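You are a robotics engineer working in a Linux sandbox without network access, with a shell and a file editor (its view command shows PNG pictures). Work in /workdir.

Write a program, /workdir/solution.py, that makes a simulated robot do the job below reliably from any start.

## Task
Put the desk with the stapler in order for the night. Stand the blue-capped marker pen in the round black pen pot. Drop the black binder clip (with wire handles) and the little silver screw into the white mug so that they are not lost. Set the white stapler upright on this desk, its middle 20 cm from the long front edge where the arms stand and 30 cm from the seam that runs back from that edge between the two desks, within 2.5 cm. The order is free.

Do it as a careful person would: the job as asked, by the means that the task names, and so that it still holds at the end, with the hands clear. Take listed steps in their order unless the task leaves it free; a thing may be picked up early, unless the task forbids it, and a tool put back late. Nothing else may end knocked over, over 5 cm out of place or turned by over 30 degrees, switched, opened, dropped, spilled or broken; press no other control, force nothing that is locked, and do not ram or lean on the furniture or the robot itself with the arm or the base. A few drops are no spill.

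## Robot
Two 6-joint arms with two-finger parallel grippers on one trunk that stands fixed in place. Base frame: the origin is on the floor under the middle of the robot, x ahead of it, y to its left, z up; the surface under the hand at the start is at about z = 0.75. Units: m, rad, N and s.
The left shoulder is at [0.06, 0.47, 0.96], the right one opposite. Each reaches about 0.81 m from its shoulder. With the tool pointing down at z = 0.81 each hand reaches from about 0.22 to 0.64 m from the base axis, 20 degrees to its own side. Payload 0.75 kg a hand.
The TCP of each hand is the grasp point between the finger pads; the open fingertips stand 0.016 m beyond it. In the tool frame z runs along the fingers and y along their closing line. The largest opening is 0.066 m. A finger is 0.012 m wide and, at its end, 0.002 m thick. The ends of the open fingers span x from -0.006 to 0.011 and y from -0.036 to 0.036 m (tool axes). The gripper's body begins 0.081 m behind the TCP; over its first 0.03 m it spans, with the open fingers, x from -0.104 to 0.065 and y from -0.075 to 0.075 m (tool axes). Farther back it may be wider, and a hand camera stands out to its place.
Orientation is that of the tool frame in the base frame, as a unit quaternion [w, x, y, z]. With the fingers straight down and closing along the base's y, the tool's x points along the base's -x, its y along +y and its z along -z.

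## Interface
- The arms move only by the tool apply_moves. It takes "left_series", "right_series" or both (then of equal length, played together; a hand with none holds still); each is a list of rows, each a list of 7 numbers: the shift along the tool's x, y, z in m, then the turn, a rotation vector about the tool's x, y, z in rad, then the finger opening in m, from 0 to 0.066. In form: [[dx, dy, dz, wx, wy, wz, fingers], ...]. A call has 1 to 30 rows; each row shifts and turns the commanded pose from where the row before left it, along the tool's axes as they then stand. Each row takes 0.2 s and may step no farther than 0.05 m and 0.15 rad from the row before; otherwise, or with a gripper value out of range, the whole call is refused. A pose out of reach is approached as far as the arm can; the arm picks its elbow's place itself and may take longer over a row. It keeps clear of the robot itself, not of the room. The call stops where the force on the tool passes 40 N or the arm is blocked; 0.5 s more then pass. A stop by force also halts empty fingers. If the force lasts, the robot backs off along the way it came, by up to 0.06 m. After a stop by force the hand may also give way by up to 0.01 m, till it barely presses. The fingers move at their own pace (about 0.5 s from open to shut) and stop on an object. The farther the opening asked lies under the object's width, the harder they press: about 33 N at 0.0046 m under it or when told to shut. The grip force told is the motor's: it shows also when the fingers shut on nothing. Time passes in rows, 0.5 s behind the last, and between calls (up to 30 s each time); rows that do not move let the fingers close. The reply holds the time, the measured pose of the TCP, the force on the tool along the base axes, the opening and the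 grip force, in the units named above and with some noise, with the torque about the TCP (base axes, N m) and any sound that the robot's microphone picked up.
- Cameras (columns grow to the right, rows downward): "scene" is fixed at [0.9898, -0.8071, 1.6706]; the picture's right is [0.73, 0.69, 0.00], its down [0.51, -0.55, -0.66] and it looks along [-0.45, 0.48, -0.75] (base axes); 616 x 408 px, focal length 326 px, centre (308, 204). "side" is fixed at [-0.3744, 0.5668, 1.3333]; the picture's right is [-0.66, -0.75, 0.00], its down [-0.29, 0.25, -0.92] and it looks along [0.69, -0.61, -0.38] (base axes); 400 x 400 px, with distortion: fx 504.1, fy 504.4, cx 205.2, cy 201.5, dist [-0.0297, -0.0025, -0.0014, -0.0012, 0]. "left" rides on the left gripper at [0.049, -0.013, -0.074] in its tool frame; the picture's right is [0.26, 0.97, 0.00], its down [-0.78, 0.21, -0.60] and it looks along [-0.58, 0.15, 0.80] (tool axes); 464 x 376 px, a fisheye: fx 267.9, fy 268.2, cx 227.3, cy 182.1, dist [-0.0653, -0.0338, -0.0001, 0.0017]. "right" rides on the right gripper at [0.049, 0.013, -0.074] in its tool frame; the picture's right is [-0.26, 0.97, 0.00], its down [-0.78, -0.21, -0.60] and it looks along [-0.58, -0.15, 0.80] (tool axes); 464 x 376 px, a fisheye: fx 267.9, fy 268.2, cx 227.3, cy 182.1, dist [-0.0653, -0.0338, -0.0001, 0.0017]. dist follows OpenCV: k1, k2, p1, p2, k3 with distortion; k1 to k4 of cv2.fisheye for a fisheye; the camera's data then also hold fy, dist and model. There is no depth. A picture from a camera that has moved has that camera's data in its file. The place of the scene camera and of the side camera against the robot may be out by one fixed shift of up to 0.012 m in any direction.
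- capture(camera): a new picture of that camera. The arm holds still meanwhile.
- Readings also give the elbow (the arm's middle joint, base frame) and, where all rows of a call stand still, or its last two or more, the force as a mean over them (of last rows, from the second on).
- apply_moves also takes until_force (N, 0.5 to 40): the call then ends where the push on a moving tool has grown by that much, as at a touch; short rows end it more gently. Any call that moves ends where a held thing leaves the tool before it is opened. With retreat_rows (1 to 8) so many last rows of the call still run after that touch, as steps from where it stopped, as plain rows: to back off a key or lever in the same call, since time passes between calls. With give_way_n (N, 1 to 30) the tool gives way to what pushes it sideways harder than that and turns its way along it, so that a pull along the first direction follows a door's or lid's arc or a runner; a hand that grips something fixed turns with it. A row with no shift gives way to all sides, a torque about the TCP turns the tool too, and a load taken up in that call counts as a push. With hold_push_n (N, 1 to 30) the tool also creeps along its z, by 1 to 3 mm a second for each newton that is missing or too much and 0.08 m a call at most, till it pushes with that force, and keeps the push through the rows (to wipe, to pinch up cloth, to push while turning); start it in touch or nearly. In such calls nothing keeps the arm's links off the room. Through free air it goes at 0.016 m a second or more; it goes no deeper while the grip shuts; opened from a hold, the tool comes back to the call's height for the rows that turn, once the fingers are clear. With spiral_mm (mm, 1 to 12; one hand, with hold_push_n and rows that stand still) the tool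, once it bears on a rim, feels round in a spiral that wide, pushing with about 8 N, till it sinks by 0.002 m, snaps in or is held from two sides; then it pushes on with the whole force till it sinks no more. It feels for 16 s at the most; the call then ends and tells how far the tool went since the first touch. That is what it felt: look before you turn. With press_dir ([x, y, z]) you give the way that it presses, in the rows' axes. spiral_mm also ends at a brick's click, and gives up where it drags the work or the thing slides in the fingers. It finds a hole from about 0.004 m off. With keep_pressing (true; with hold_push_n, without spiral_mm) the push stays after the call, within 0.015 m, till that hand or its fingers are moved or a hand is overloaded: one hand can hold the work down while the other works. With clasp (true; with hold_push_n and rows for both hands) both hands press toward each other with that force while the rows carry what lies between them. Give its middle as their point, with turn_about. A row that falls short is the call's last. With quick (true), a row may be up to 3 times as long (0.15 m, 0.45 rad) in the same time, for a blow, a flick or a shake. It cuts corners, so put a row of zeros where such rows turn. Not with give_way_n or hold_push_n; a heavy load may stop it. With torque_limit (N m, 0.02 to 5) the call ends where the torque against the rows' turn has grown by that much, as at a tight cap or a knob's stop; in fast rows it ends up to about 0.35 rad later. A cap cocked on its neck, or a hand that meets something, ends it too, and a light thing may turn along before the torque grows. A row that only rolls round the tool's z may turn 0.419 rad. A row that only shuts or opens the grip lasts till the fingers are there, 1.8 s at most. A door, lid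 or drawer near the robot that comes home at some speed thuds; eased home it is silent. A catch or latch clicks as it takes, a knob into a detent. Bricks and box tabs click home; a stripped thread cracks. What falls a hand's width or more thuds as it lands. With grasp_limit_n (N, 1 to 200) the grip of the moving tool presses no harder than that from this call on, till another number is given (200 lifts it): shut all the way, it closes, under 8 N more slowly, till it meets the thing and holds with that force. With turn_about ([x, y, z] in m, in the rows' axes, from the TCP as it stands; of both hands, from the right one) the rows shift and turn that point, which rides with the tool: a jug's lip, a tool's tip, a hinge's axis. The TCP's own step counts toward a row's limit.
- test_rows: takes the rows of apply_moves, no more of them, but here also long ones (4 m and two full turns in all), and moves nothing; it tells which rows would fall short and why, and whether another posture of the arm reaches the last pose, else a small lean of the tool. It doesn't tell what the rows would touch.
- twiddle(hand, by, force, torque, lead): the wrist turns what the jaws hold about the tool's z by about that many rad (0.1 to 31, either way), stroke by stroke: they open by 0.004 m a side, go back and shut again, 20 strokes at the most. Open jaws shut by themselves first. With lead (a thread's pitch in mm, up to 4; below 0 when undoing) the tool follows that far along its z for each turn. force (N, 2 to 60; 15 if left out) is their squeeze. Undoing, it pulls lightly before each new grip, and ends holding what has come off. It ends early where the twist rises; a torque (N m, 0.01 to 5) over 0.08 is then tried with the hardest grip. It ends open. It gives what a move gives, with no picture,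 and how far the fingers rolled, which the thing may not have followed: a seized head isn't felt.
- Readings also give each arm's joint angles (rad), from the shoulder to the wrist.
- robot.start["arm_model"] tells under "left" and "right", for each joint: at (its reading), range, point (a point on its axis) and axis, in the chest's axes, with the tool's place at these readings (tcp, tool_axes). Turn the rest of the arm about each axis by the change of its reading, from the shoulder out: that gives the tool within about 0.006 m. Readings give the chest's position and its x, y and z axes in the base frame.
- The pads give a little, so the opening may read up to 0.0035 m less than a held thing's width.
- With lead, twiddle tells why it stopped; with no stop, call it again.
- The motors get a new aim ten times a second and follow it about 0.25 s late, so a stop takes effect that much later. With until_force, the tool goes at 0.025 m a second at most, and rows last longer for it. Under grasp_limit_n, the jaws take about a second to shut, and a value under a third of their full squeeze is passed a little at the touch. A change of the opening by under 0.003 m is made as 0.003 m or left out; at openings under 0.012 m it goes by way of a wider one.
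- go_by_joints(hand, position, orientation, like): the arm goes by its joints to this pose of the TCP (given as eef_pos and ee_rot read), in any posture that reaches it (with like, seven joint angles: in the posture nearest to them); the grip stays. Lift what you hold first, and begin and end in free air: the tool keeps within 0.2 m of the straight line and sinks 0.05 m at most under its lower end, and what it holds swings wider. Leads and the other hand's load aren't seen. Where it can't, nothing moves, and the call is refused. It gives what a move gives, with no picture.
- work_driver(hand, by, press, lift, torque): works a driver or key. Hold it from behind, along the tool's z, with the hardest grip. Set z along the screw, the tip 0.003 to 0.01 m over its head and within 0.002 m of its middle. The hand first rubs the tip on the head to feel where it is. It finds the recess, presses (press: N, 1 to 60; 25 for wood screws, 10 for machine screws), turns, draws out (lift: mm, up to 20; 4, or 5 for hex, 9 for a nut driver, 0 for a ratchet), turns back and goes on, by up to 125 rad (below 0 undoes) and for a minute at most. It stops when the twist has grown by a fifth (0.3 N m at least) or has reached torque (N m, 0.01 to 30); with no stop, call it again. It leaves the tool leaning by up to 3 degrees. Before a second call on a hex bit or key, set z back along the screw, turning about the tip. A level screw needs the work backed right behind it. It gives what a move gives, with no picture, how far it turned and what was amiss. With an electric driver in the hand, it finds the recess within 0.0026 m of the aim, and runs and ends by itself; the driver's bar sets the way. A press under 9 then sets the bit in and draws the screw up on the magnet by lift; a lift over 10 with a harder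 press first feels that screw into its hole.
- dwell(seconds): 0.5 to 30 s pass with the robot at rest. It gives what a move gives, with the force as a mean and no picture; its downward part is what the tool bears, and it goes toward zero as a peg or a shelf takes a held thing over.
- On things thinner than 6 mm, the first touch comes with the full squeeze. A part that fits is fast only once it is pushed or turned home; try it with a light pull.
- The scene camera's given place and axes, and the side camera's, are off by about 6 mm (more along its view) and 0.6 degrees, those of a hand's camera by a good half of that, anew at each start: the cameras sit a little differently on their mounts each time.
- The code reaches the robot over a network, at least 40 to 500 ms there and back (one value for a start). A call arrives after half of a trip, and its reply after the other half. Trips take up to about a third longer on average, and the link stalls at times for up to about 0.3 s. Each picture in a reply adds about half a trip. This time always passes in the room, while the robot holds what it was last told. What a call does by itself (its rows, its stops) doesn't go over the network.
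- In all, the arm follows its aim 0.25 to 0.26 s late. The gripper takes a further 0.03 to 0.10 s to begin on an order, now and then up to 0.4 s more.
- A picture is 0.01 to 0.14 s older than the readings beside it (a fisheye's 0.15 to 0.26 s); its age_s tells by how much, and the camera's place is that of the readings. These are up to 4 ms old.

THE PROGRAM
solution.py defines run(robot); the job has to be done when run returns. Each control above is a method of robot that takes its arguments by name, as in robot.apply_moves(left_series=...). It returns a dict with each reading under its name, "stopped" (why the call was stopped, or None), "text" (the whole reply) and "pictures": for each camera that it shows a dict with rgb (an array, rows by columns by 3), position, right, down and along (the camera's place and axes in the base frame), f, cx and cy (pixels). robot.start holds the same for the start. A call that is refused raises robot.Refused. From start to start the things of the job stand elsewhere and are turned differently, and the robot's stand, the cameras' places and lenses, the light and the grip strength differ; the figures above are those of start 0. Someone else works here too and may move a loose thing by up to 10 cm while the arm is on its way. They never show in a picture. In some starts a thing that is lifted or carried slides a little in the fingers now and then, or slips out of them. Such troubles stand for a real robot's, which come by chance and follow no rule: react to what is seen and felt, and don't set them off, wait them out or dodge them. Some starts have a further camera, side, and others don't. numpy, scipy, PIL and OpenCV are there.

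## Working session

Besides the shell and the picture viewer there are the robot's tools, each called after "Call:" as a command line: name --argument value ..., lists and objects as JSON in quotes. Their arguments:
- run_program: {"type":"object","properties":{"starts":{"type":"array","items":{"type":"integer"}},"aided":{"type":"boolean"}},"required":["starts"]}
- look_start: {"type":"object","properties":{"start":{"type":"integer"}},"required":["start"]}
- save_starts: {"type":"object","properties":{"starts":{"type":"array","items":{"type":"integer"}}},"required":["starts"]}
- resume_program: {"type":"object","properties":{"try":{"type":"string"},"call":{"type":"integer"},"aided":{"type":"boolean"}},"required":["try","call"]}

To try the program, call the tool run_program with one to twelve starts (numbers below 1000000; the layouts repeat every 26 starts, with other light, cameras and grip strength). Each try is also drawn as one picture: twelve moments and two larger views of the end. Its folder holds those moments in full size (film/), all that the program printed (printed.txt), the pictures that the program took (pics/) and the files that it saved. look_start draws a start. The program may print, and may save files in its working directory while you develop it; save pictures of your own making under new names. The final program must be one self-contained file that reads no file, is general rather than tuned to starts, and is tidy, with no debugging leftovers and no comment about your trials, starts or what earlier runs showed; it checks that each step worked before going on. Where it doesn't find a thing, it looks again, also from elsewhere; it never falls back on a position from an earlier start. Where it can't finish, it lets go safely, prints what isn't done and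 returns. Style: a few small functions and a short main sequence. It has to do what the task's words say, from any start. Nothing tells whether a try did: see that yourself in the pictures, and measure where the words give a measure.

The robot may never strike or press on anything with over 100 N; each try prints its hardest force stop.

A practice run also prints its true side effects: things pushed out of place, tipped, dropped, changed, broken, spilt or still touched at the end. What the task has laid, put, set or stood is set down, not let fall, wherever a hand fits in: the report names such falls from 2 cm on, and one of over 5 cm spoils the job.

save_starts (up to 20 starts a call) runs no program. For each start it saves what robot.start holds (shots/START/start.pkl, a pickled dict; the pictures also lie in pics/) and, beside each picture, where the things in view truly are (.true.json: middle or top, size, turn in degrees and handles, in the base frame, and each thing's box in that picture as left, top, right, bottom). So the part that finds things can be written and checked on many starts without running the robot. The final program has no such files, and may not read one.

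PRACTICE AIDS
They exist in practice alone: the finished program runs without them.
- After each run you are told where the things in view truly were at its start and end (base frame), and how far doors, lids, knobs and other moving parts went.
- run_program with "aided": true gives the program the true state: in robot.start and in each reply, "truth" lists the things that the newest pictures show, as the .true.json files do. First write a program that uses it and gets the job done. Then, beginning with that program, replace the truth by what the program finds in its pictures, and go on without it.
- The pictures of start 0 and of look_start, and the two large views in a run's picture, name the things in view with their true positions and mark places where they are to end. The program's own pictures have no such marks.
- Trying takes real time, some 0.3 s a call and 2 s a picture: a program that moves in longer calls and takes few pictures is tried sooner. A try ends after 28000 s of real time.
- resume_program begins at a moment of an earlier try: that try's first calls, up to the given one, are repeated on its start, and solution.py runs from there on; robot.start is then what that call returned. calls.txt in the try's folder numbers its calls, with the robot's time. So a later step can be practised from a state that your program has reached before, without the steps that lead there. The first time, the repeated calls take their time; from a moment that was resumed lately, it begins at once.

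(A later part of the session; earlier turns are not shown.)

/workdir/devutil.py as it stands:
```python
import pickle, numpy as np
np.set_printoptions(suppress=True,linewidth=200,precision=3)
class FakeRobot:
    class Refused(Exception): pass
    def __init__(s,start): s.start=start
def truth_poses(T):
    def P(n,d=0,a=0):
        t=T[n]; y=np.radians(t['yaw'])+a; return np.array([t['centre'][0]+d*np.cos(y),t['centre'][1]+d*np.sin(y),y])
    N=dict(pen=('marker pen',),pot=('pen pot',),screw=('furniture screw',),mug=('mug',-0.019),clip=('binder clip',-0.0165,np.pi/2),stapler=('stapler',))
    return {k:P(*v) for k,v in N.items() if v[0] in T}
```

```bash
cd /workdir && cat dev.py; cat tr.sh; cat solution.py; ls runs
```

```text
"""Development wrapper: logs what sol.py does (never feeds the truth back)."""
import pickle, time, traceback, copy, numpy as np, sol
from devutil import truth_poses
CALLS=[]; LOG=[]; VIEWS=[]; TRUTH={}; F=None; STATE={}; BUDGET=650
def out(*a): print(*a,file=F,flush=True)
def r3(v,k=1e3): return '('+','.join('%.0f'%(x*k) for x in np.ravel(v))+')'
class Spy:
    def __init__(s,robot): s.r=robot; s.start=robot.start; s.Refused=robot.Refused; s.n=0; s.clock=0
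    def __getattr__(s,name):
        f=getattr(s.r,name)
        def call(**k):
            if s.n>=BUDGET: raise RuntimeError('call budget')
            r=f(**k); s.n+=1
            for t in r.get('truth',[]) or []: TRUTH[t['name']]=t
            STATE['truth']=r.get('truth')
            if name!='capture':
                CALLS.append((s.n,name,k,{a:b for a,b in r.items() if a not in ('pictures','truth')}))
                h=k.get('hand') or ('left' if 'left_series' in k else 'right'); s.clock=r['clock']
                extra=[l for l in r['text'].split('\n') if not l.startswith(('left_','right_','clock','chest'))]
                rows=np.array(k.get(h+'_series',[[0]*7]))
                out('    #%d t%.0f %s %s n%d d%s'%(s.n,r['clock'],name[:5],h[0],len(rows),r3(rows[:,:3].sum(0))),'p',r3(r[h+'_eef_pos']),'F',r3(r[h+'_force'],1),'w %.1f'%(r[h+'_grip_width']*1e3),r['stopped'] or '',' '.join(extra)[:200] if extra and (name=='apply_moves' and len(' '.join(extra))>90 or 'sound' in r['text'].lower()) else '')
            return r
        return call
def wrap(cls,name,show):
    f=getattr(cls,name)
    def g(*a,**k):
        try: r=f(*a,**k)
        except sol.Retry as e: out('RETRY in',name,e); raise
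        show(r,*a,**k); return r
    setattr(cls,name,g)
def on_look(v,arm):
    v.id=len(VIEWS); v.truth=STATE['truth']; v.shift=arm.shift.copy(); VIEWS.append(v); out('  look',v.id,arm.name)
def on_find(r,views,name,spots,yaws):
    T=truth_poses(TRUTH).get(name); r=sorted(r,key=lambda a:-a[1]); p,s=r[0]
    LOG.append(dict(name=name,views=[v.id for v in views],spots=(spots[0,0],spots[-1,-1]),yaws=np.array(yaws),pose=p.copy(),score=s,truth=T))
    other=max([b for a,b in r if np.linalg.norm((a-p)[:2])>0.03],default=0)
    out('  find',name,views[0].id,len(views),'->',r3(p[:2]),'%.0f deg'%np.degrees(p[2]),'score %.2f'%s,'next %.2f'%other if len(views)>1 else '','' if T is None else 'err %s %.0f'%(r3(p[:2]-T[:2]),0 if name in sol.ROUND else np.degrees(sol.wrap(p[2]-T[2]))))
def on_plan(r,desk,name,*a,**k):
    h,g,spot=r; out('PLAN',name,h.arm.name,'cost %.2f'%g.cost,'point',r3(h.point),'tilt %.0f'%np.degrees(np.arcsin(h.rot[2,0])),'roll %.0f'%np.degrees(np.arcsin(g.rot[2,1])),r3(g.stops[0]),spot)
def on_reach(r,a,p,rot): out('    # miss',r3(r,1e4))
def run(robot):
    global F
    F=open('trace.txt','w'); LOG.clear(); CALLS.clear(); VIEWS.clear(); TRUTH.clear(); t0=time.time()
    for t in robot.start.get('truth',[]) or []: TRUTH[t['name']]=t
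    if not STATE.get('wrapped'):
        STATE['wrapped']=True
        wrap(sol.Arm,'look',on_look); wrap(sol,'find',on_find); wrap(sol,'plan_route',on_plan); wrap(sol.Arm,'reach',on_reach)
        wrap(sol,'find_seam',lambda r,*a:out('seam',r3(r)))
        wrap(sol,'find_handle',lambda r,*a:out('handle %.0f'%np.degrees(r),TRUTH.get('mug',{}).get('yaw')))
        wrap(sol,'fit_slack',lambda r,v:out('slack',r3(r,573),'mount',r3(v[0].arm.mount,1e4)))
        wrap(sol.Arm,'feel',lambda r,a,p,*k,**kk:out('  feel',r,'off',r3(a.pose()[0]-p),'herr',r3(a.shift[2])))
        wrap(sol.Arm,'glide',lambda r,a,p,*k,**kk:out('  glide off',r3(a.pose()[0]-p)))
        wrap(sol.Arm,'swing',lambda r,a,*k,**kk:out('  swung to',r3(a.pose()[0])))
        wrap(sol,'floor_shows',lambda r,*k:out('  floor',r)); wrap(sol,'something_new',lambda r,*k:out('  new',r))
        wrap(sol,'back_off',lambda r,*k:out('BACKED OFF'))
        wrap(sol,'pick',lambda r,d,n,*k:out('PICKED',n,'w %.1f'%(r[0].arm.width()*1e3)))
        for f in ('put_in','set_down','put_away'): wrap(sol,f,lambda r,d,n,*k,f=f:out(f.upper(),n,r))
    spy=Spy(robot)
    try: sol.run(spy)
    except Exception: out(traceback.format_exc()); print(traceback.format_exc())
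    out('end calls',spy.n,'clock',spy.clock,'real %.0f'%(time.time()-t0))
    V=[dict(picture=v.picture,hand=v.arm.name,joints=v.joints,opening=v.opening,load=v.load,truth=v.truth,shift=v.shift,slack=v.arm.slack,mount=v.arm.mount) for v in VIEWS]
    pickle.dump(CALLS,open('calls.pkl','wb'))
    pickle.dump((robot.start,V,LOG),open('views.pkl','wb'))
#!/bin/bash
for r in "$@"; do echo "== $r"; grep -v '^    #' runs/$r/trace.txt | grep -v '  look\|glide\|swung' | cut -c1-140; done
import sys
sys.path.insert(0, '/workdir')
from dev import run
002_start0
003_start1
003_start27
003_start53
004_start1
005_start2
005_start3
005_start4
005_start6
006_start1
007_start1
007_start2
007_start3
008_start1
008_start4
008_start5
008_start6
009_start1
009_start3
010_start0
010_start1
010_start9
011_start9
012_start1
013_start0
013_start2
013_start4
013_start5
013_start6
013_start7
014_start3
014_start6
014_start7
014_start8
015_start0
015_start10
015_start11
015_start12
016_start11
016_start27
016_start28
016_start35
016_start36
016_start38
```

Call:
run_program --starts '[52,53,54,55,56,57,58,59,60,62]' --aided true

```text
start 52: the program ran to its end; ended at 467 s after 378 calls; force stops 0; side effects: none; picture: runs/017_start52/film.png
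truly, at the start (base frame, m): marker pen middle [0.349, -0.049, 0.759], turned -33.0 degrees; pen pot middle [0.38, -0.264, 0.799], turned -50.0 degrees; furniture screw middle [0.312, 0.106, 0.756], turned -69.0 degrees; mug middle [0.344, 0.243, 0.797], turned 99.0 degrees; binder clip middle [0.451, -0.094, 0.758], turned 171.0 degrees; stapler middle [0.586, 0.076, 0.763], turned -80.0 degrees; front right desk top [0.39, -0.2, 0.75], turned -90.0 degrees; stapler arm middle [0.586, 0.074, 0.792], turned to 0.0 degrees (shut 0.0, open 7.0); staple magazine middle [0.586, 0.077, 0.771], turned to -0.0 degrees (shut 0.0, open 6.0); ball head thumb screw middle [0.646, 0.14, 0.768], turned to 0.0 degrees (shut 0.0, open 180.0); camera ball head middle [0.643, 0.111, 0.767], turned -90.0 degrees; ball head camera plate middle [0.667, 0.092, 0.767], turned to -0.0 degrees (shut 0.0, open 120.0); phone stand cradle middle [0.658, 0.012, 0.787], turned to 0.0 degrees (shut 0.0, open 50.0); phone stand middle [0.654, 0.009, 0.76], turned -81.0 degrees
truly, at the end (base frame, m): marker pen middle [0.387, -0.263, 0.822], turned -72.0 degrees; pen pot middle [0.38, -0.264, 0.799], turned -50.0 degrees; mug middle [0.344, 0.243, 0.797], turned 99.0 degrees; binder clip middle [0.335, 0.232, 0.782], turned -152.0 degrees; stapler middle [0.296, 0.105, 0.763], turned 164.0 degrees; front right desk top [0.39, -0.2, 0.75], turned -90.0 degrees
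truly, parts that move: stapler arm turns from 0 (shut) to 7 (open) degrees: 0 at the start, 0 to 0 on the way, 0 at the end; staple magazine turns from 0 (shut) to 6 (open) degrees: -0 at the start, -0 to -0 on the way, -0 at the end; ball head thumb screw turns from 0 (shut) to 180 (open) degrees: 0 at the start, 0 to 0 on the way, 0 at the end; ball head camera plate turns from 0 (shut) to 120 (open) degrees: -0 at the start, -0 to -0 on the way, 0 at the end; phone stand cradle turns from 0 (shut) to 50 (open) degrees: 0 at the start, 0 to 0 on the way, 0 at the end; clamp jaw slides from 0 (shut) to 32 (open) mm: -0 at the start, -0 to -0 on the way, -0 at the end
the pen is not where it was

start 53: the program ran to its end; ended at 478 s after 373 calls; force stops 0; side effects: none; picture: runs/017_start53/film.png
truly, at the start (base frame, m): marker pen middle [0.261, -0.16, 0.759], turned -126.0 degrees; pen pot middle [0.479, -0.148, 0.799], turned 90.0 degrees; furniture screw middle [0.404, 0.201, 0.756], turned -28.0 degrees; mug middle [0.576, 0.278, 0.797], turned -12.0 degrees; binder clip middle [0.462, 0.131, 0.758], turned -125.0 degrees; stapler middle [0.617, 0.092, 0.763], turned -81.0 degrees; front right desk top [0.44, -0.15, 0.75], turned -90.0 degrees; stapler arm middle [0.617, 0.091, 0.792], turned to 0.0 degrees (shut 0.0, open 7.0); staple magazine middle [0.616, 0.094, 0.771], turned to -0.0 degrees (shut 0.0, open 6.0); camera ball head middle [0.694, 0.161, 0.767], turned -90.0 degrees; ball head thumb screw middle [0.696, 0.189, 0.768], turned to 0.0 degrees (shut 0.0, open 180.0); phone stand cradle middle [0.708, 0.062, 0.787], turned to 0.0 degrees (shut 0.0, open 50.0); ball head camera plate middle [0.717, 0.142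, 0.767], turned to -0.0 degrees (shut 0.0, open 120.0)
truly, at the end (base frame, m): marker pen middle [0.48, -0.141, 0.822], turned 93.0 degrees; pen pot middle [0.479, -0.148, 0.799], turned 90.0 degrees; furniture screw middle [0.543, 0.261, 0.763], turned -7.0 degrees; mug middle [0.576, 0.278, 0.797], turned -12.0 degrees; binder clip middle [0.563, 0.282, 0.765], turned -100.0 degrees; stapler middle [0.351, 0.15, 0.763], turned -149.0 degrees; front right desk top [0.44, -0.15, 0.75], turned -90.0 degrees
truly, parts that move: stapler arm turns from 0 (shut) to 7 (open) degrees: 0 at the start, 0 to 0 on the way, 0 at the end; staple magazine turns from 0 (shut) to 6 (open) degrees: -0 at the start, -0 to -0 on the way, -0 at the end; ball head thumb screw turns from 0 (shut) to 180 (open) degrees: 0 at the start, 0 to 0 on the way, 0 at the end; phone stand cradle turns from 0 (shut) to 50 (open) degrees: 0 at the start, 0 to 0 on the way, 0 at the end; ball head camera plate turns from 0 (shut) to 120 (open) degrees: -0 at the start, -0 to -0 on the way, -0 at the end; clamp jaw slides from 0 (shut) to 32 (open) mm: -0 at the start, -0 to -0 on the way, -0 at the end
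the pen is not where it was

start 54: the program ran to its end; ended at 373 s after 319 calls; force stops 0; side effects: none; picture: runs/017_start54/film.png
truly, at the start (base frame, m): marker pen middle [0.288, -0.008, 0.759], turned 173.0 degrees; pen pot middle [0.471, -0.045, 0.799], turned -115.0 degrees; furniture screw middle [0.34, 0.217, 0.756], turned 18.0 degrees; mug middle [0.475, 0.374, 0.797], turned 43.0 degrees; binder clip middle [0.604, 0.079, 0.758], turned -160.0 degrees; stapler middle [0.667, 0.193, 0.763], turned -81.0 degrees; front right desk top [0.49, -0.15, 0.75], turned -90.0 degrees; stapler arm middle [0.667, 0.192, 0.792], turned to 0.0 degrees (shut 0.0, open 7.0)
truly, at the end (base frame, m): marker pen middle [0.48, -0.04, 0.822], turned 88.0 degrees; pen pot middle [0.472, -0.044, 0.799], turned -115.0 degrees; mug middle [0.475, 0.374, 0.797], turned 43.0 degrees; binder clip middle [0.467, 0.382, 0.782], turned 166.0 degrees; stapler middle [0.407, 0.154, 0.763], turned -137.0 degrees; front right desk top [0.49, -0.15, 0.75], turned -90.0 degrees
truly, parts that move: stapler arm turns from 0 (shut) to 7 (open) degrees: 0 at the start, 0 to 0 on the way, 0 at the end; staple magazine turns from 0 (shut) to 6 (open) degrees: -0 at the start, -0 to -0 on the way, -0 at the end; ball head thumb screw turns from 0 (shut) to 180 (open) degrees: 0 at the start, 0 to 0 on the way, 0 at the end; ball head camera plate turns from 0 (shut) to 120 (open) degrees: -0 at the start, -0 to -0 on the way, -0 at the end; phone stand cradle turns from 0 (shut) to 50 (open) degrees: 0 at the start, 0 to 0 on the way, 0 at the end; clamp jaw slides from 0 (shut) to 32 (open) mm: -0 at the start, -0 to -0 on the way, -0 at the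 end

start 55: the program ran to its end; ended at 497 s after 310 calls; force stops 0; side effects: none; picture: runs/017_start55/film.png
truly, at the start (base frame, m): marker pen middle [0.362, 0.058, 0.759], turned 169.0 degrees; pen pot middle [0.447, -0.107, 0.799], turned 172.0 degrees; furniture screw middle [0.32, 0.268, 0.756], turned 13.0 degrees; mug middle [0.403, 0.406, 0.797], turned -76.0 degrees; binder clip middle [0.489, 0.039, 0.758], turned -130.0 degrees; stapler middle [0.621, 0.207, 0.763], turned -81.0 degrees; front right desk top [0.44, -0.1, 0.75], turned -90.0 degrees; stapler arm middle [0.621, 0.206, 0.792], turned to 0.0 degrees (shut 0.0, open 7.0)
truly, at the end (base frame, m): marker pen middle [0.456, -0.114, 0.822], turned 25.0 degrees; pen pot middle [0.447, -0.107, 0.799], turned 172.0 degrees; furniture screw middle [0.383, 0.4, 0.761], turned -115.0 degrees; mug middle [0.403, 0.406, 0.797], turned -76.0 degrees; binder clip middle [0.404, 0.426, 0.765], turned -100.0 degrees; stapler middle [0.351, 0.202, 0.763], turned -149.0 degrees; front right desk top [0.44, -0.1, 0.75], turned -90.0 degrees; stapler arm middle [0.35, 0.201, 0.792], turned to 0.0 degrees (shut 0.0, open 7.0)
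truly, parts that move: stapler arm turns from 0 (shut) to 7 (open) degrees: 0 at the start, 0 to 0 on the way, 0 at the end; staple magazine turns from 0 (shut) to 6 (open) degrees: -0 at the start, -0 to -0 on the way, -0 at the end; ball head thumb screw turns from 0 (shut) to 180 (open) degrees: 0 at the start, 0 to 0 on the way, 0 at the end; phone stand cradle turns from 0 (shut) to 50 (open) degrees: 0 at the start, 0 to 0 on the way, 0 at the end; ball head camera plate turns from 0 (shut) to 120 (open) degrees: -0 at the start, -0 to -0 on the way, -0 at the end; clamp jaw slides from 0 (shut) to 32 (open) mm: -0 at the start, -0 to -0 on the way, -0 at the end

start 56: the program ran to its end; ended at 484 s after 393 calls; force stops 0; side effects: none; picture: runs/017_start56/film.png
truly, at the start (base frame, m): marker pen middle [0.271, 0.101, 0.759], turned -8.0 degrees; pen pot middle [0.595, -0.024, 0.799], turned -159.0 degrees; furniture screw middle [0.251, 0.397, 0.756], turned -142.0 degrees; mug middle [0.498, 0.441, 0.797], turned -31.0 degrees; binder clip middle [0.458, 0.016, 0.758], turned 149.0 degrees; stapler middle [0.623, 0.17, 0.763], turned -81.0 degrees; front right desk top [0.44, -0.1, 0.75], turned -90.0 degrees; stapler arm middle [0.623, 0.169, 0.792], turned to 0.0 degrees (shut 0.0, open 7.0); staple magazine middle [0.622, 0.172, 0.771], turned to -0.0 degrees (shut 0.0, open 6.0)
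truly, at the end (base frame, m): marker pen middle [0.598, -0.028, 0.822], turned -1.0 degrees; pen pot middle [0.595, -0.024, 0.799], turned -159.0 degrees; furniture screw middle [0.486, 0.429, 0.761], turned 75.0 degrees; mug middle [0.498, 0.441, 0.797], turned -31.0 degrees; binder clip middle [0.479, 0.443, 0.772], turned -146.0 degrees; stapler middle [0.343, 0.202, 0.763], turned -149.0 degrees; front right desk top [0.44, -0.1, 0.75], turned -90.0 degrees; stapler arm middle [0.342, 0.201, 0.792], turned to 0.0 degrees (shut 0.0, open 7.0)
truly, parts that move: stapler arm turns from 0 (shut) to 7 (open) degrees: 0 at the start, 0 to 0 on the way, 0 at the end; staple magazine turns from 0 (shut) to 6 (open) degrees: -0 at the start, -0 to -0 on the way, -0 at the end; ball head thumb screw turns from 0 (shut) to 180 (open) degrees: 0 at the start, 0 to 0 on the way, 0 at the end; phone stand cradle turns from 0 (shut) to 50 (open) degrees: 0 at the start, 0 to 0 on the way, 0 at the end; ball head camera plate turns from 0 (shut) to 120 (open) degrees: -0 at the start, -0 to -0 on the way, -0 at the end; clamp jaw slides from 0 (shut) to 32 (open) mm: -0 at the start, -0 to -0 on the way, -0 at the end
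the left arm was stopped: stopped (left hand): the held thing left the tool; the commanded pose is now the measured one

start 57: the program ran to its end; ended at 520 s after 367 calls; force stops 0; side effects: none; picture: runs/017_start57/film.png
truly, at the start (base frame, m): marker pen middle [0.243, -0.104, 0.759], turned -43.0 degrees; pen pot middle [0.563, -0.176, 0.799], turned 20.0 degrees; furniture screw middle [0.377, 0.168, 0.756], turned -53.0 degrees; mug middle [0.567, 0.41, 0.797], turned 80.0 degrees; binder clip middle [0.405, 0.043, 0.758], turned -36.0 degrees; stapler middle [0.62, 0.098, 0.763], turned -81.0 degrees; front right desk top [0.44, -0.15, 0.75], turned -90.0 degrees; stapler arm middle [0.62, 0.097, 0.792], turned to 0.0 degrees (shut 0.0, open 7.0)
truly, at the end (base frame, m): marker pen middle [0.57, -0.177, 0.822], turned -29.0 degrees; pen pot middle [0.563, -0.176, 0.799], turned 20.0 degrees; furniture screw middle [0.575, 0.41, 0.761], turned 178.0 degrees; mug middle [0.567, 0.41, 0.797], turned 80.0 degrees; binder clip middle [0.564, 0.396, 0.765], turned 22.0 degrees; stapler middle [0.351, 0.15, 0.763], turned -149.0 degrees; front right desk top [0.44, -0.15, 0.75], turned -90.0 degrees
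truly, parts that move: stapler arm turns from 0 (shut) to 7 (open) degrees: 0 at the start, 0 to 0 on the way, 0 at the end; staple magazine turns from 0 (shut) to 6 (open) degrees: -0 at the start, -0 to -0 on the way, -0 at the end; ball head thumb screw turns from 0 (shut) to 180 (open) degrees: 0 at the start, 0 to 0 on the way, 0 at the end; ball head camera plate turns from 0 (shut) to 120 (open) degrees: -0 at the start, -0 to -0 on the way, -0 at the end; phone stand cradle turns from 0 (shut) to 50 (open) degrees: 0 at the start, 0 to 0 on the way, 0 at the end; clamp jaw slides from 0 (shut) to 32 (open) mm: -0 at the start, -0 to -0 on the way, -0 at the end
the clip is not where it was

start 58: the program ran to its end; ended at 392 s after 305 calls; force stops 0; side effects: none; picture: runs/017_start58/film.png
truly, at the start (base frame, m): marker pen middle [0.276, -0.1, 0.759], turned -10.0 degrees; pen pot middle [0.446, -0.231, 0.799], turned -78.0 degrees; furniture screw middle [0.196, 0.377, 0.756], turned -132.0 degrees; mug middle [0.442, 0.328, 0.797], turned 119.0 degrees; binder clip middle [0.395, 0.094, 0.758], turned 155.0 degrees; stapler middle [0.572, 0.135, 0.763], turned -81.0 degrees; front right desk top [0.39, -0.15, 0.75], turned -90.0 degrees; stapler arm middle [0.572, 0.134, 0.792], turned to 0.0 degrees (shut 0.0, open 7.0); camera ball head middle [0.644, 0.161, 0.767], turned -90.0 degrees
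truly, at the end (base frame, m): marker pen middle [0.447, -0.235, 0.822], turned -59.0 degrees; pen pot middle [0.446, -0.231, 0.799], turned -78.0 degrees; furniture screw middle [0.468, 0.296, 0.761], turned 128.0 degrees; mug middle [0.442, 0.329, 0.797], turned 119.0 degrees; binder clip middle [0.45, 0.307, 0.765], turned 179.0 degrees; stapler middle [0.295, 0.152, 0.763], turned -150.0 degrees; front right desk top [0.39, -0.15, 0.75], turned -90.0 degrees
truly, parts that move: stapler arm turns from 0 (shut) to 7 (open) degrees: 0 at the start, 0 to 0 on the way, 0 at the end; ball head thumb screw turns from 0 (shut) to 180 (open) degrees: 0 at the start, 0 to 0 on the way, 0 at the end; ball head camera plate turns from 0 (shut) to 120 (open) degrees: -0 at the start, -0 to -0 on the way, -0 at the end; phone stand cradle turns from 0 (shut) to 50 (open) degrees: 0 at the start, 0 to 0 on the way, 0 at the end; clamp jaw slides from 0 (shut) to 32 (open) mm: -0 at the start, -0 to -0 on the way, -0 at the end; staple magazine turns from 0 (shut) to 6 (open) degrees: -0 at the start, -0 to -0 on the way, -0 at the end

start 59: the program ran to its end; ended at 386 s after 315 calls; force stops 0; side effects: none; picture: runs/017_start59/film.png
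truly, at the start (base frame, m): marker pen middle [0.34, -0.039, 0.759], turned -101.0 degrees; pen pot middle [0.607, -0.022, 0.799], turned 107.0 degrees; furniture screw middle [0.237, 0.395, 0.756], turned 32.0 degrees; mug middle [0.378, 0.379, 0.797], turned 11.0 degrees; binder clip middle [0.463, 0.176, 0.758], turned -157.0 degrees; stapler middle [0.617, 0.193, 0.763], turned -81.0 degrees; front right desk top [0.44, -0.1, 0.75], turned -90.0 degrees; stapler arm middle [0.617, 0.192, 0.792], turned to 0.0 degrees (shut 0.0, open 7.0)
truly, at the end (base frame, m): marker pen middle [0.612, -0.014, 0.822], turned -46.0 degrees; pen pot middle [0.607, -0.022, 0.799], turned 107.0 degrees; furniture screw middle [0.337, 0.365, 0.761], turned 115.0 degrees; mug middle [0.378, 0.379, 0.797], turned 11.0 degrees; binder clip middle [0.377, 0.376, 0.782], turned 47.0 degrees; stapler middle [0.355, 0.199, 0.763], turned -149.0 degrees; front right desk top [0.44, -0.1, 0.75], turned -90.0 degrees; stapler arm middle [0.354, 0.198, 0.792], turned to 0.0 degrees (shut 0.0, open 7.0)
truly, parts that move: stapler arm turns from 0 (shut) to 7 (open) degrees: 0 at the start, 0 to 0 on the way, 0 at the end; staple magazine turns from 0 (shut) to 6 (open) degrees: -0 at the start, -0 to -0 on the way, -0 at the end; ball head thumb screw turns from 0 (shut) to 180 (open) degrees: 0 at the start, 0 to 0 on the way, 0 at the end; phone stand cradle turns from 0 (shut) to 50 (open) degrees: 0 at the start, 0 to 0 on the way, 0 at the end; ball head camera plate turns from 0 (shut) to 120 (open) degrees: -0 at the start, -0 to -0 on the way, -0 at the end; clamp jaw slides from 0 (shut) to 32 (open) mm: -0 at the start, -0 to -0 on the way, -0 at the end

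start 60: the program ran to its end; ended at 453 s after 320 calls; force stops 0; side effects: none; picture: runs/017_start60/film.png
truly, at the start (base frame, m): marker pen middle [0.354, -0.006, 0.759], turned -15.0 degrees; pen pot middle [0.48, -0.154, 0.799], turned 59.0 degrees; furniture screw middle [0.279, 0.17, 0.756], turned -12.0 degrees; mug middle [0.395, 0.284, 0.797], turned -84.0 degrees; binder clip middle [0.557, 0.075, 0.758], turned -161.0 degrees; stapler middle [0.636, 0.126, 0.763], turned -81.0 degrees; front right desk top [0.44, -0.15, 0.75], turned -90.0 degrees
truly, at the end (base frame, m): marker pen middle [0.478, -0.156, 0.822], turned 67.0 degrees; pen pot middle [0.48, -0.154, 0.799], turned 59.0 degrees; mug middle [0.395, 0.284, 0.797], turned -84.0 degrees; binder clip middle [0.396, 0.297, 0.765], turned -148.0 degrees; stapler middle [0.346, 0.15, 0.763], turned 165.0 degrees; front right desk top [0.44, -0.15, 0.75], turned -90.0 degrees
truly, parts that move: stapler arm turns from 0 (shut) to 7 (open) degrees: 0 at the start, 0 to 0 on the way, 0 at the end; staple magazine turns from 0 (shut) to 6 (open) degrees: -0 at the start, -0 to -0 on the way, -0 at the end; ball head thumb screw turns from 0 (shut) to 180 (open) degrees: 0 at the start, 0 to 0 on the way, 0 at the end; phone stand cradle turns from 0 (shut) to 50 (open) degrees: 0 at the start, 0 to 0 on the way, 0 at the end; ball head camera plate turns from 0 (shut) to 120 (open) degrees: -0 at the start, -0 to -0 on the way, 0 at the end; clamp jaw slides from 0 (shut) to 32 (open) mm: -0 at the start, -0 to -0 on the way, -0 at the end

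start 62: the program ran to its end; ended at 383 s after 318 calls; force stops 0; side effects: none; picture: runs/017_start62/film.png
truly, at the start (base frame, m): marker pen middle [0.244, 0.085, 0.759], turned 109.0 degrees; pen pot middle [0.355, -0.097, 0.799], turned -71.0 degrees; furniture screw middle [0.355, 0.335, 0.756], turned -66.0 degrees; mug middle [0.451, 0.238, 0.797], turned 171.0 degrees; binder clip middle [0.554, 0.082, 0.758], turned 103.0 degrees; stapler middle [0.57, 0.238, 0.763], turned -81.0 degrees; front right desk top [0.39, -0.15, 0.75], turned -90.0 degrees; stapler arm middle [0.57, 0.237, 0.792], turned to 0.0 degrees (shut 0.0, open 7.0)
truly, at the end (base frame, m): marker pen middle [0.367, -0.102, 0.822], turned -73.0 degrees; pen pot middle [0.355, -0.097, 0.799], turned -71.0 degrees; furniture screw middle [0.478, 0.221, 0.761], turned 98.0 degrees; mug middle [0.451, 0.238, 0.797], turned 171.0 degrees; binder clip middle [0.464, 0.236, 0.765], turned 121.0 degrees; stapler middle [0.293, 0.154, 0.763], turned -105.0 degrees; front right desk top [0.39, -0.15, 0.75], turned -90.0 degrees
truly, parts that move: stapler arm turns from 0 (shut) to 7 (open) degrees: 0 at the start, 0 to 0 on the way, 0 at the end; ball head thumb screw turns from 0 (shut) to 180 (open) degrees: 0 at the start, 0 to 0 on the way, 0 at the end; ball head camera plate turns from 0 (shut) to 120 (open) degrees: -0 at the start, -0 to -0 on the way, -0 at the end; phone stand cradle turns from 0 (shut) to 50 (open) degrees: 0 at the start, 0 to 0 on the way, 0 at the end; clamp jaw slides from 0 (shut) to 32 (open) mm: -0 at the start, -0 to -0 on the way, -0 at the end; staple magazine turns from 0 (shut) to 6 (open) degrees: -0 at the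 start, -0 to -0 on the way, -0 at the end
```

```bash
cd /workdir && ./tr.sh 017_start56 017_start60 | cut -c1-130; for r in 52 54 60; do grep -h "new\|floor\|RETRY" runs/017_start$r/trace.txt | tr '\n' ';'; echo; done
```

```text
== 017_start56
slack (-21,8,45) mount (474,-116,-776)
slack (-27,39,-23) mount (480,137,-694)
seam (504)
seam (758)
  find pot 0 12 -> (596,-19) 0 deg score 0.48 next 0.29 err (1,5) 0
  find mug 0 12 -> (480,454) 0 deg score 0.93 next 0.43 err (-1,3) 0
handle -28 -31.0
  find stapler 0 12 -> (620,173) 279 deg score 0.87 next 0.30 err (-3,3) -0
  find pen 0 12 -> (271,107) 350 deg score 0.79 next 0.57 err (0,6) -2
  find clip 0 12 -> (465,31) 240 deg score 0.85 next 0.57 err (-2,1) 1
  find screw 0 12 -> (248,397) 0 deg score 0.67 next 0.41 err (-3,0) 0
seam (501)
seam (760)
  find pot 14 1 -> (597,-14) 0 deg score 0.48  err (2,10) 0
PLAN pen left cost 0.39 point (46,0,9) tilt -24 roll 0 (315,99,770) None
  find pen 15 1 -> (273,100) 352 deg score 0.85  err (2,-1) 0
  feel False off (-1,0,-1) herr (-0)
  find pen 16 1 -> (272,99) 353 deg score 0.82  err (1,-2) 1
  feel True off (1,0,16) herr (-0)
PICKED pen w 18.7
RETRY in swing the left arm was stopped: stopped (left hand): the held thing left the tool; the commanded pose is now the measured
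RETRY in put_in the left arm was stopped: stopped (left hand): the held thing left the tool; the commanded pose is now the measure
BACKED OFF
  find pot 17 1 -> (597,-13) 0 deg score 0.53  err (2,11) 0
  new 0
  find pot 18 12 -> (593,-18) 0 deg score 0.50 next 0.31 err (-2,6) 0
  find mug 18 12 -> (481,454) 0 deg score 0.93 next 0.38 err (-1,3) 0
handle -28 -31.0
  find stapler 18 12 -> (620,173) 280 deg score 0.76 next 0.31 err (-3,3) 1
  find pen 18 12 -> (275,105) 350 deg score 0.79 next 0.58 err (1,5) -2
  find clip 18 12 -> (464,30) 241 deg score 0.85 next 0.54 err (-3,0) 2
  find screw 18 12 -> (248,397) 0 deg score 0.68 next 0.43 err (-3,-0) 0
PLAN pen left cost 0.39 point (46,0,9) tilt -24 roll 0 (319,97,770) None
  find pen 30 1 -> (276,100) 352 deg score 0.84  err (2,0) 0
  feel False off (-1,1,-1) herr (-0)
  find pen 31 1 -> (275,98) 352 deg score 0.83  err (1,-2) 0
  feel True off (-0,-1,16) herr (-0)
PICKED pen w 18.7
  find pot 32 1 -> (601,-25) 0 deg score 0.59  err (6,-1) 0
  feel True off (0,-1,19) herr (-1)
  floor True
PUT_IN pen None
  find pot 34 1 -> (595,-19) 0 deg score 0.32  err (-0,5) 0
  new 913
PUT_AWAY pen True
  find mug 35 1 -> (479,451) 0 deg score 0.88  err (-3,0) 0
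PLAN screw left cost 0.45 point (0,0,6) tilt 16 roll 0 (253,392,766) None
  find screw 36 1 -> (247,396) 0 deg score 0.55  err (-4,-1) 0
  feel False off (-1,-2,1) herr (-1)
  find screw 37 1 -> (247,395) 0 deg score 0.44  err (-4,-2) 0
  feel True off (-0,-0,16) herr (-1)
PICKED screw w 9.9
  find mug 38 1 -> (479,451) 0 deg score 0.89  err (-3,1) 0
  feel False off (-1,1,-1) herr (-0)
  floor True
PUT_IN screw None
  find mug 40 1 -> (477,453) 0 deg score 0.87  err (-5,3) 0
  new 99
PUT_AWAY screw True
  find mug 41 1 -> (478,451) 0 deg score 0.89  err (-4,1) 0
PLAN clip left cost 1.23 point (-2,0,7) tilt 8 roll -10 (466,38,771) None
  find clip 42 1 -> (464,24) 239 deg score 0.87  err (-2,-6) 0
  feel False off (-0,-1,1) herr (-0)
  find clip 43 1 -> (464,24) 239 deg score 0.89  err (-2,-7) -0
  feel True off (1,0,17) herr (-0)
PICKED clip w 32.2
  find mug 44 1 -> (479,453) 0 deg score 0.83  err (-3,3) 0
  feel False off (0,-2,-1) herr (-2)
  floor True
PUT_IN clip None
  find mug 46 1 -> (478,450) 0 deg score 0.89  err (-4,-0) 0
  new 903
PUT_AWAY clip True
  find stapler 47 3 -> (621,173) 280 deg score 0.87 next 0.33 err (-2,3) 1
PLAN stapler left cost 1.72 point (-10,0,17) tilt 24 roll 0 (618,191,772) None
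  feel False off (-0,-2,-0) herr (-2)
  feel True off (1,-0,15) herr (-2)
PICKED stapler w 31.0
  feel True off (-0,-0,26) herr (-1)
SET_DOWN stapler None
  find stapler 51 3 -> (342,202) 211 deg score 0.66 next 0.27 err (-1,-0) -0
PUT_AWAY stapler True
end calls 393 clock 483.7 real 795
== 017_start60
slack (0,19,-4) mount (495,-106,-714)
slack (-47,18,-13) mount (548,154,-758)
seam (447)
seam (762)
  find pot 0 12 -> (484,-152) 0 deg score 0.61 next 0.15 err (4,2) 0
  find mug 0 12 -> (393,299) 0 deg score 0.91 next 0.43 err (-0,-3) 0
handle -85 -84.0
  find stapler 0 12 -> (635,122) 279 deg score 0.80 next 0.35 err (-1,-4) 0
  find pen 0 12 -> (356,-5) 344 deg score 0.86 next 0.57 err (2,1) -1
  find clip 0 12 -> (552,85) 289 deg score 0.80 next 0.44 err (0,-5) -0
  find screw 0 12 -> (279,167) 0 deg score 0.61 next 0.50 err (0,-3) 0
seam (448)
seam (760)
  find pot 14 1 -> (481,-155) 0 deg score 0.82  err (1,-1) 0
PLAN pen right cost 0.16 point (-46,0,9) tilt -16 roll 0 (314,7,769) None
  find pen 15 1 -> (363,1) 345 deg score 0.77  err (9,7) -0
  feel False off (1,-0,0) herr (-1)
  find pen 16 1 -> (362,1) 345 deg score 0.62  err (8,7) 0
  feel True off (0,3,18) herr (-1)
PICKED pen w 15.5
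  find pot 17 1 -> (480,-156) 0 deg score 0.73  err (0,-2) 0
  feel True off (1,1,11) herr (-3)
  floor True
PUT_IN pen None
  find pot 19 1 -> (481,-154) 0 deg score 0.83  err (1,-0) 0
  new 532
PUT_AWAY pen True
  find mug 20 1 -> (392,301) 0 deg score 0.89  err (-1,-2) 0
PLAN screw left cost 0.07 point (0,0,6) tilt 0 roll 0 (283,163,767) None
  find screw 21 1 -> (276,166) 0 deg score 0.64  err (-3,-4) 0
  feel False off (0,-3,2) herr (-0)
  find screw 22 1 -> (275,168) 0 deg score 0.54  err (-4,-2) 0
  feel True off (-0,-2,15) herr (-0)
PICKED screw w 11.5
  find mug 23 1 -> (392,298) 0 deg score 0.88  err (-1,-4) 0
  feel False off (-0,1,-1) herr (1)
  floor True
PUT_IN screw None
  find mug 25 1 -> (392,300) 0 deg score 0.89  err (-1,-3) 0
  new 160
PUT_AWAY screw True
  find mug 26 1 -> (393,299) 0 deg score 0.88  err (-0,-4) 0
PLAN clip left cost 0.46 point (-2,0,7) tilt 24 roll 0 (549,95,766) None
  find clip 27 1 -> (553,84) 289 deg score 0.86  err (2,-7) -0
  feel False off (1,0,0) herr (1)
  find clip 28 1 -> (554,85) 293 deg score 0.85  err (2,-6) 4
  feel True off (3,1,17) herr (1)
PICKED clip w 31.1
  find mug 29 1 -> (395,298) 0 deg score 0.87  err (2,-5) 0
  feel False off (-1,0,-0) herr (1)
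  floor True
PUT_IN clip None
  find mug 31 1 -> (392,300) 0 deg score 0.89  err (-1,-3) 0
  new 1575
PUT_AWAY clip True
  find stapler 32 3 -> (634,124) 280 deg score 0.86 next 0.40 err (-2,-2) 1
PLAN stapler left cost 2.90 point (-10,0,17) tilt 32 roll -0 (630,142,771) None
  feel False off (-0,-0,-0) herr (1)
  feel True off (1,-1,17) herr (1)
PICKED stapler w 31.8
  feel True off (3,-1,14) herr (0)
SET_DOWN stapler None
  find stapler 36 3 -> (346,150) 164 deg score 0.51 next 0.23 err (-0,0) -1
PUT_AWAY stapler True
end calls 320 clock 453.1 real 754
RETRY in pick the pen is not where it was;  floor True;  new 536;  floor True;  new 198;  floor True;  new 1332;
  floor True;  new 541;  floor True;  new 198;  floor True;  new 1030;
  floor True;  new 532;  floor True;  new 160;  floor True;  new 1575;
```

View /workdir/runs/017_start60/film.png

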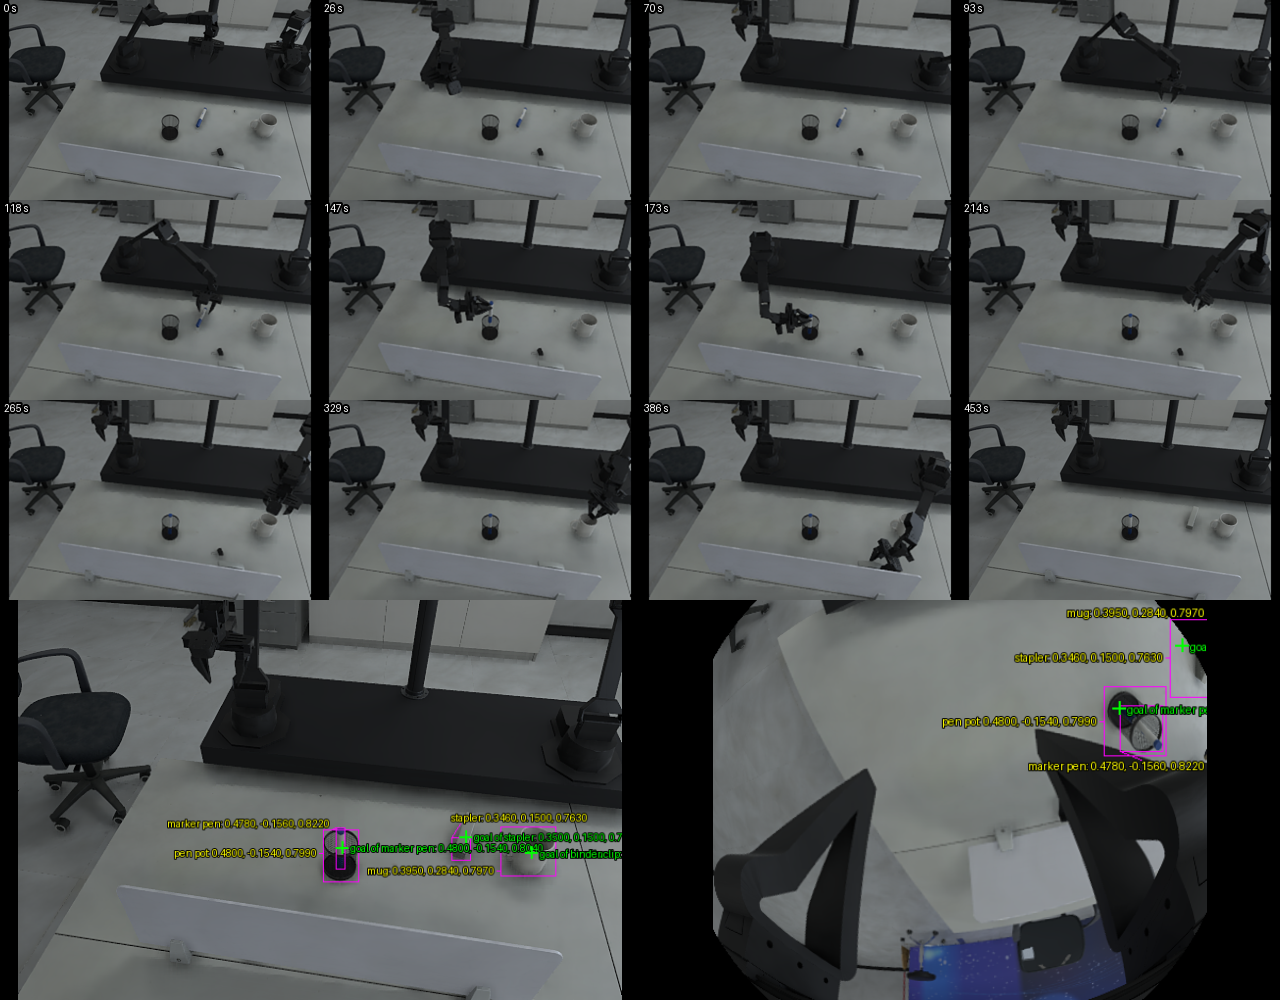

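```bash
cd /workdir && for f in runs/0{10,11,12,13,14,15,16,17}_*/trace.txt; do if grep -q "left the tool\|not in the fingers" $f; then echo "== $f"; grep -B9 -m1 "left the tool\|not in the fingers" $f | grep -v "# miss" | cut -c1-190; fi; done
```

```text
== runs/010_start0/trace.txt
  feel True off (0,1,14) herr (0)
    #68 t110 apply r n2 d(-6,6,-23) p (307,-30,767) F (2,4,-7) w 44.9  
  glide off (-0,-0,-1)
    #69 t112 apply r n3 d(0,0,0) p (307,-30,767) F (5,14,-2) w 15.6  
    #70 t113 apply r n4 d(-9,-3,-23) p (307,-31,791) F (8,21,-8) w 15.6  
  glide off (-1,-1,-2)
PICKED pen w 15.6
    #71 t115 go_by r n1 d(0,0,0) p (310,-24,931) F (2,5,7) w 0.0 stopped (right hand): the held thing left the tool; the commanded pose is now the measured one 
== runs/013_start0/trace.txt
    #118 t198 apply r n2 d(1,-0,3) p (316,15,766) F (4,18,16) w 45.6  
    #119 t199 apply r n2 d(-2,2,-7) p (316,15,766) F (-3,-7,10) w 45.1  
  feel True off (1,1,19) herr (-1)
    #120 t200 apply r n2 d(-6,4,-22) p (315,14,766) F (3,10,-5) w 44.9  
  glide off (-0,-0,-1)
    #121 t201 apply r n3 d(0,0,0) p (315,14,766) F (7,19,-0) w 15.6  
    #122 t204 apply r n4 d(-10,5,-34) p (315,16,791) F (1,2,-0) w 0.0 stopped in row 4 (right hand): the held thing left the tool; the commanded pose is now the measured one right joints all
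== runs/013_start2/trace.txt
    #65 t96 apply r n2 d(1,1,4) p (330,-11,765) F (6,8,14) w 45.6  
    #66 t97 apply r n2 d(0,-2,-8) p (330,-12,765) F (10,15,10) w 45.3  
  feel True off (0,1,15) herr (-0)
    #67 t98 apply r n2 d(4,-5,-16) p (330,-13,766) F (-8,-10,-1) w 45.0  
  glide off (0,-1,-0)
    #68 t100 apply r n3 d(0,0,0) p (330,-14,766) F (-8,-12,-0) w 15.5  
    #69 t102 apply r n4 d(-2,-5,-39) p (331,-13,792) F (2,4,0) w 0.0 stopped in row 4 (right hand): the held thing left the tool; the commanded pose is now the measured one right joints allo
== runs/013_start6/trace.txt
    #204 t341 apply l n2 d(-2,-1,4) p (210,371,765) F (9,-1,38) w 31.7  left joints allow a turn about the tool's z of: [3.142, -2.967] stops so far: 1, the hardest at 40 N
    #205 t343 apply l n2 d(4,-1,-8) p (210,371,765) F (3,2,13) w 31.7  left joints allow a turn about the tool's z of: [3.142, -2.967] stops so far: 1, the hardest at 40 N
  feel True off (1,-0,17) herr (-0)
    #206 t344 apply l n2 d(3,1,-4) p (210,371,765) F (9,-1,-4) w 32.2  left joints allow a turn about the tool's z of: [3.142, -2.967] stops so far: 1, the hardest at 40 N
  glide off (1,-0,-1)
    #207 t346 apply l n3 d(0,0,0) p (210,372,765) F (9,-2,-6) w 0.0  left joints allow a turn about the tool's z of: [3.142, -2.967] stops so far: 1, the hardest at 40 N
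RETRY in pick the screw is not in the fingers (opening 0.000 m)
== runs/017_start56/trace.txt
  feel True off (1,0,16) herr (-0)
    #75 t108 apply l n2 d(1,4,-6) p (315,93,771) F (-12,15,4) w 44.8  
  glide off (0,0,-1)
    #76 t110 apply l n3 d(0,0,0) p (314,91,771) F (2,-1,4) w 18.7  
    #77 t111 apply l n4 d(-14,0,-37) p (312,94,793) F (12,-15,-8) w 18.7  
  glide off (-1,1,-3)
PICKED pen w 18.7
    #78 t112 go_by l n1 d(0,0,0) p (319,86,882) F (2,-3,2) w 0.0 stopped (left hand): the held thing left the tool; the commanded pose is now the measured one grep: runs/011_*/trace.txt: No such file or directory
grep: runs/012_*/trace.txt: No such file or directory
```

```bash
cd /workdir && cat t13.py; python t13.py $(ls runs | grep '^017') 2>&1 | tail -40
```

```text
import pickle,sys,glob
from devutil import *
for run in sys.argv[1:]:
    st,V,LOG=pickle.load(open(f'runs/{run}/views.pkl','rb')); last={}
    for i,d in enumerate(V):
        T={t['name']:t for t in d['truth'] or []}
        for n,p in truth_poses(T).items():
            held=len(d.get('load',[]))>0
            if n in last and np.linalg.norm(p[:2]-last[n][1][:2])>0.008 and (n in('mug','pot') or not(held or last[n][2])) and np.linalg.norm(p[:2]-last[n][1][:2])<0.11: print(run,n,'view',last[n][0],'->',i,'from',(last[n][1][:2]*1e3).round(),((p-last[n][1])*[1e3,1e3,57]).round(),'cam',np.round(V[last[n][0]]['picture']['position'],2),np.round(d['picture']['position'],2))
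            last[n]=(i,p,held)
017_start52 pen view 15 -> 16 from [349. -49.] [ 3. 53.  8.] cam [0.22 0.04 0.9 ] [0.26 0.02 0.84]
017_start53 pen view 15 -> 16 from [ 261. -160.] [ 10. -92.  13.] cam [ 0.36 -0.02  0.88] [ 0.35 -0.06  0.83]
017_start57 clip view 27 -> 28 from [395.  30.] [-63. -56.  -3.] cam [ 0.39 -0.    0.93] [ 0.38 -0.02  0.87]
```

```bash
cd /workdir && cat t8.py; cat devutil.py; ls; ls shots
```

```text
from devutil import *
import camlib,time,sys
from sol import *
def desk_of(s):
    st=camlib.start(s); T=camlib.truth(s); d=Desk(FakeRobot(st)); d.at=truth_poses(T); t=T.get('front right desk')
    d.back,d.seam=(t['top'][0]+0.324,t['top'][1]+0.6) if t else (0.764,0.45)
    return d
if __name__=='__main__':
  for s in range(13):
    d=desk_of(s); out=[]
    for n in GRIPS:
        t0=time.time()
        try: h,g,spot=plan_route(d,n)
        except Retry: out.append(f'{n} NONE'); d.at.pop(n); continue
        r=plan_release(d,n,h,spot)
        out.append('%s %s c%.1f+%.1f tilt %d/%d roll %d %s(%.1fs)'%(n,h.arm.name[0],g.cost,r.cost,np.degrees(np.arcsin(h.rot[2,0])),np.degrees(np.arccos(-r.rot[2,2])),np.degrees(np.arcsin(g.rot[2,1])),'' if spot is None else spot,time.time()-t0)); d.at.pop(n)
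    print(s,round(d.back,2),round(d.seam,2),' | '.join(out))
import pickle, numpy as np
np.set_printoptions(suppress=True,linewidth=200,precision=3)
class FakeRobot:
    class Refused(Exception): pass
    def __init__(s,start): s.start=start
def truth_poses(T):
    def P(n,d=0,a=0):
        t=T[n]; y=np.radians(t['yaw'])+a; return np.array([t['centre'][0]+d*np.cos(y),t['centre'][1]+d*np.sin(y),y])
    N=dict(pen=('marker pen',),pot=('pen pot',),screw=('furniture screw',),mug=('mug',-0.019),clip=('binder clip',-0.0165,np.pi/2),stapler=('stapler',))
    return {k:P(*v) for k,v in N.items() if v[0] in T}
__pycache__
camlib.py
data.py
dev.py
devutil.py
ds.py
e1.py
e2.py
e3.py
e4.py
ed.py
exp_err.py
fitmodel.py
gt.py
gt2.py
k2.py
kin.py
mont.py
part1.py
part2.py
pics
runs
shots
show_truth.py
sol.py
sol_v1.py
sol_v2.py
sol_v3.py
sol_v4.py
solution.py
start0
stub.py
sv.py
t1.py
t10.py
t11.py
t12.py
t13.py
t14.py
t15.py
t16.py
t17.py
t18.py
t19.py
t2.py
t20.py
t21.py
t22.py
t23.py
t24.py
t25.py
t26.py
t27.py
t28.py
t29.py
t3.py
t30.py
t31.py
t32.py
t33.py
t34.py
t35.py
t36.py
t37.py
t38.py
t39.py
t4.py
t40.py
t41.py
t5.py
t6.py
t7.py
t8.py
t9.py
tr.sh
v
vis.py
0
1
10
11
12
2
3
4
5
6
7
8
9
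```

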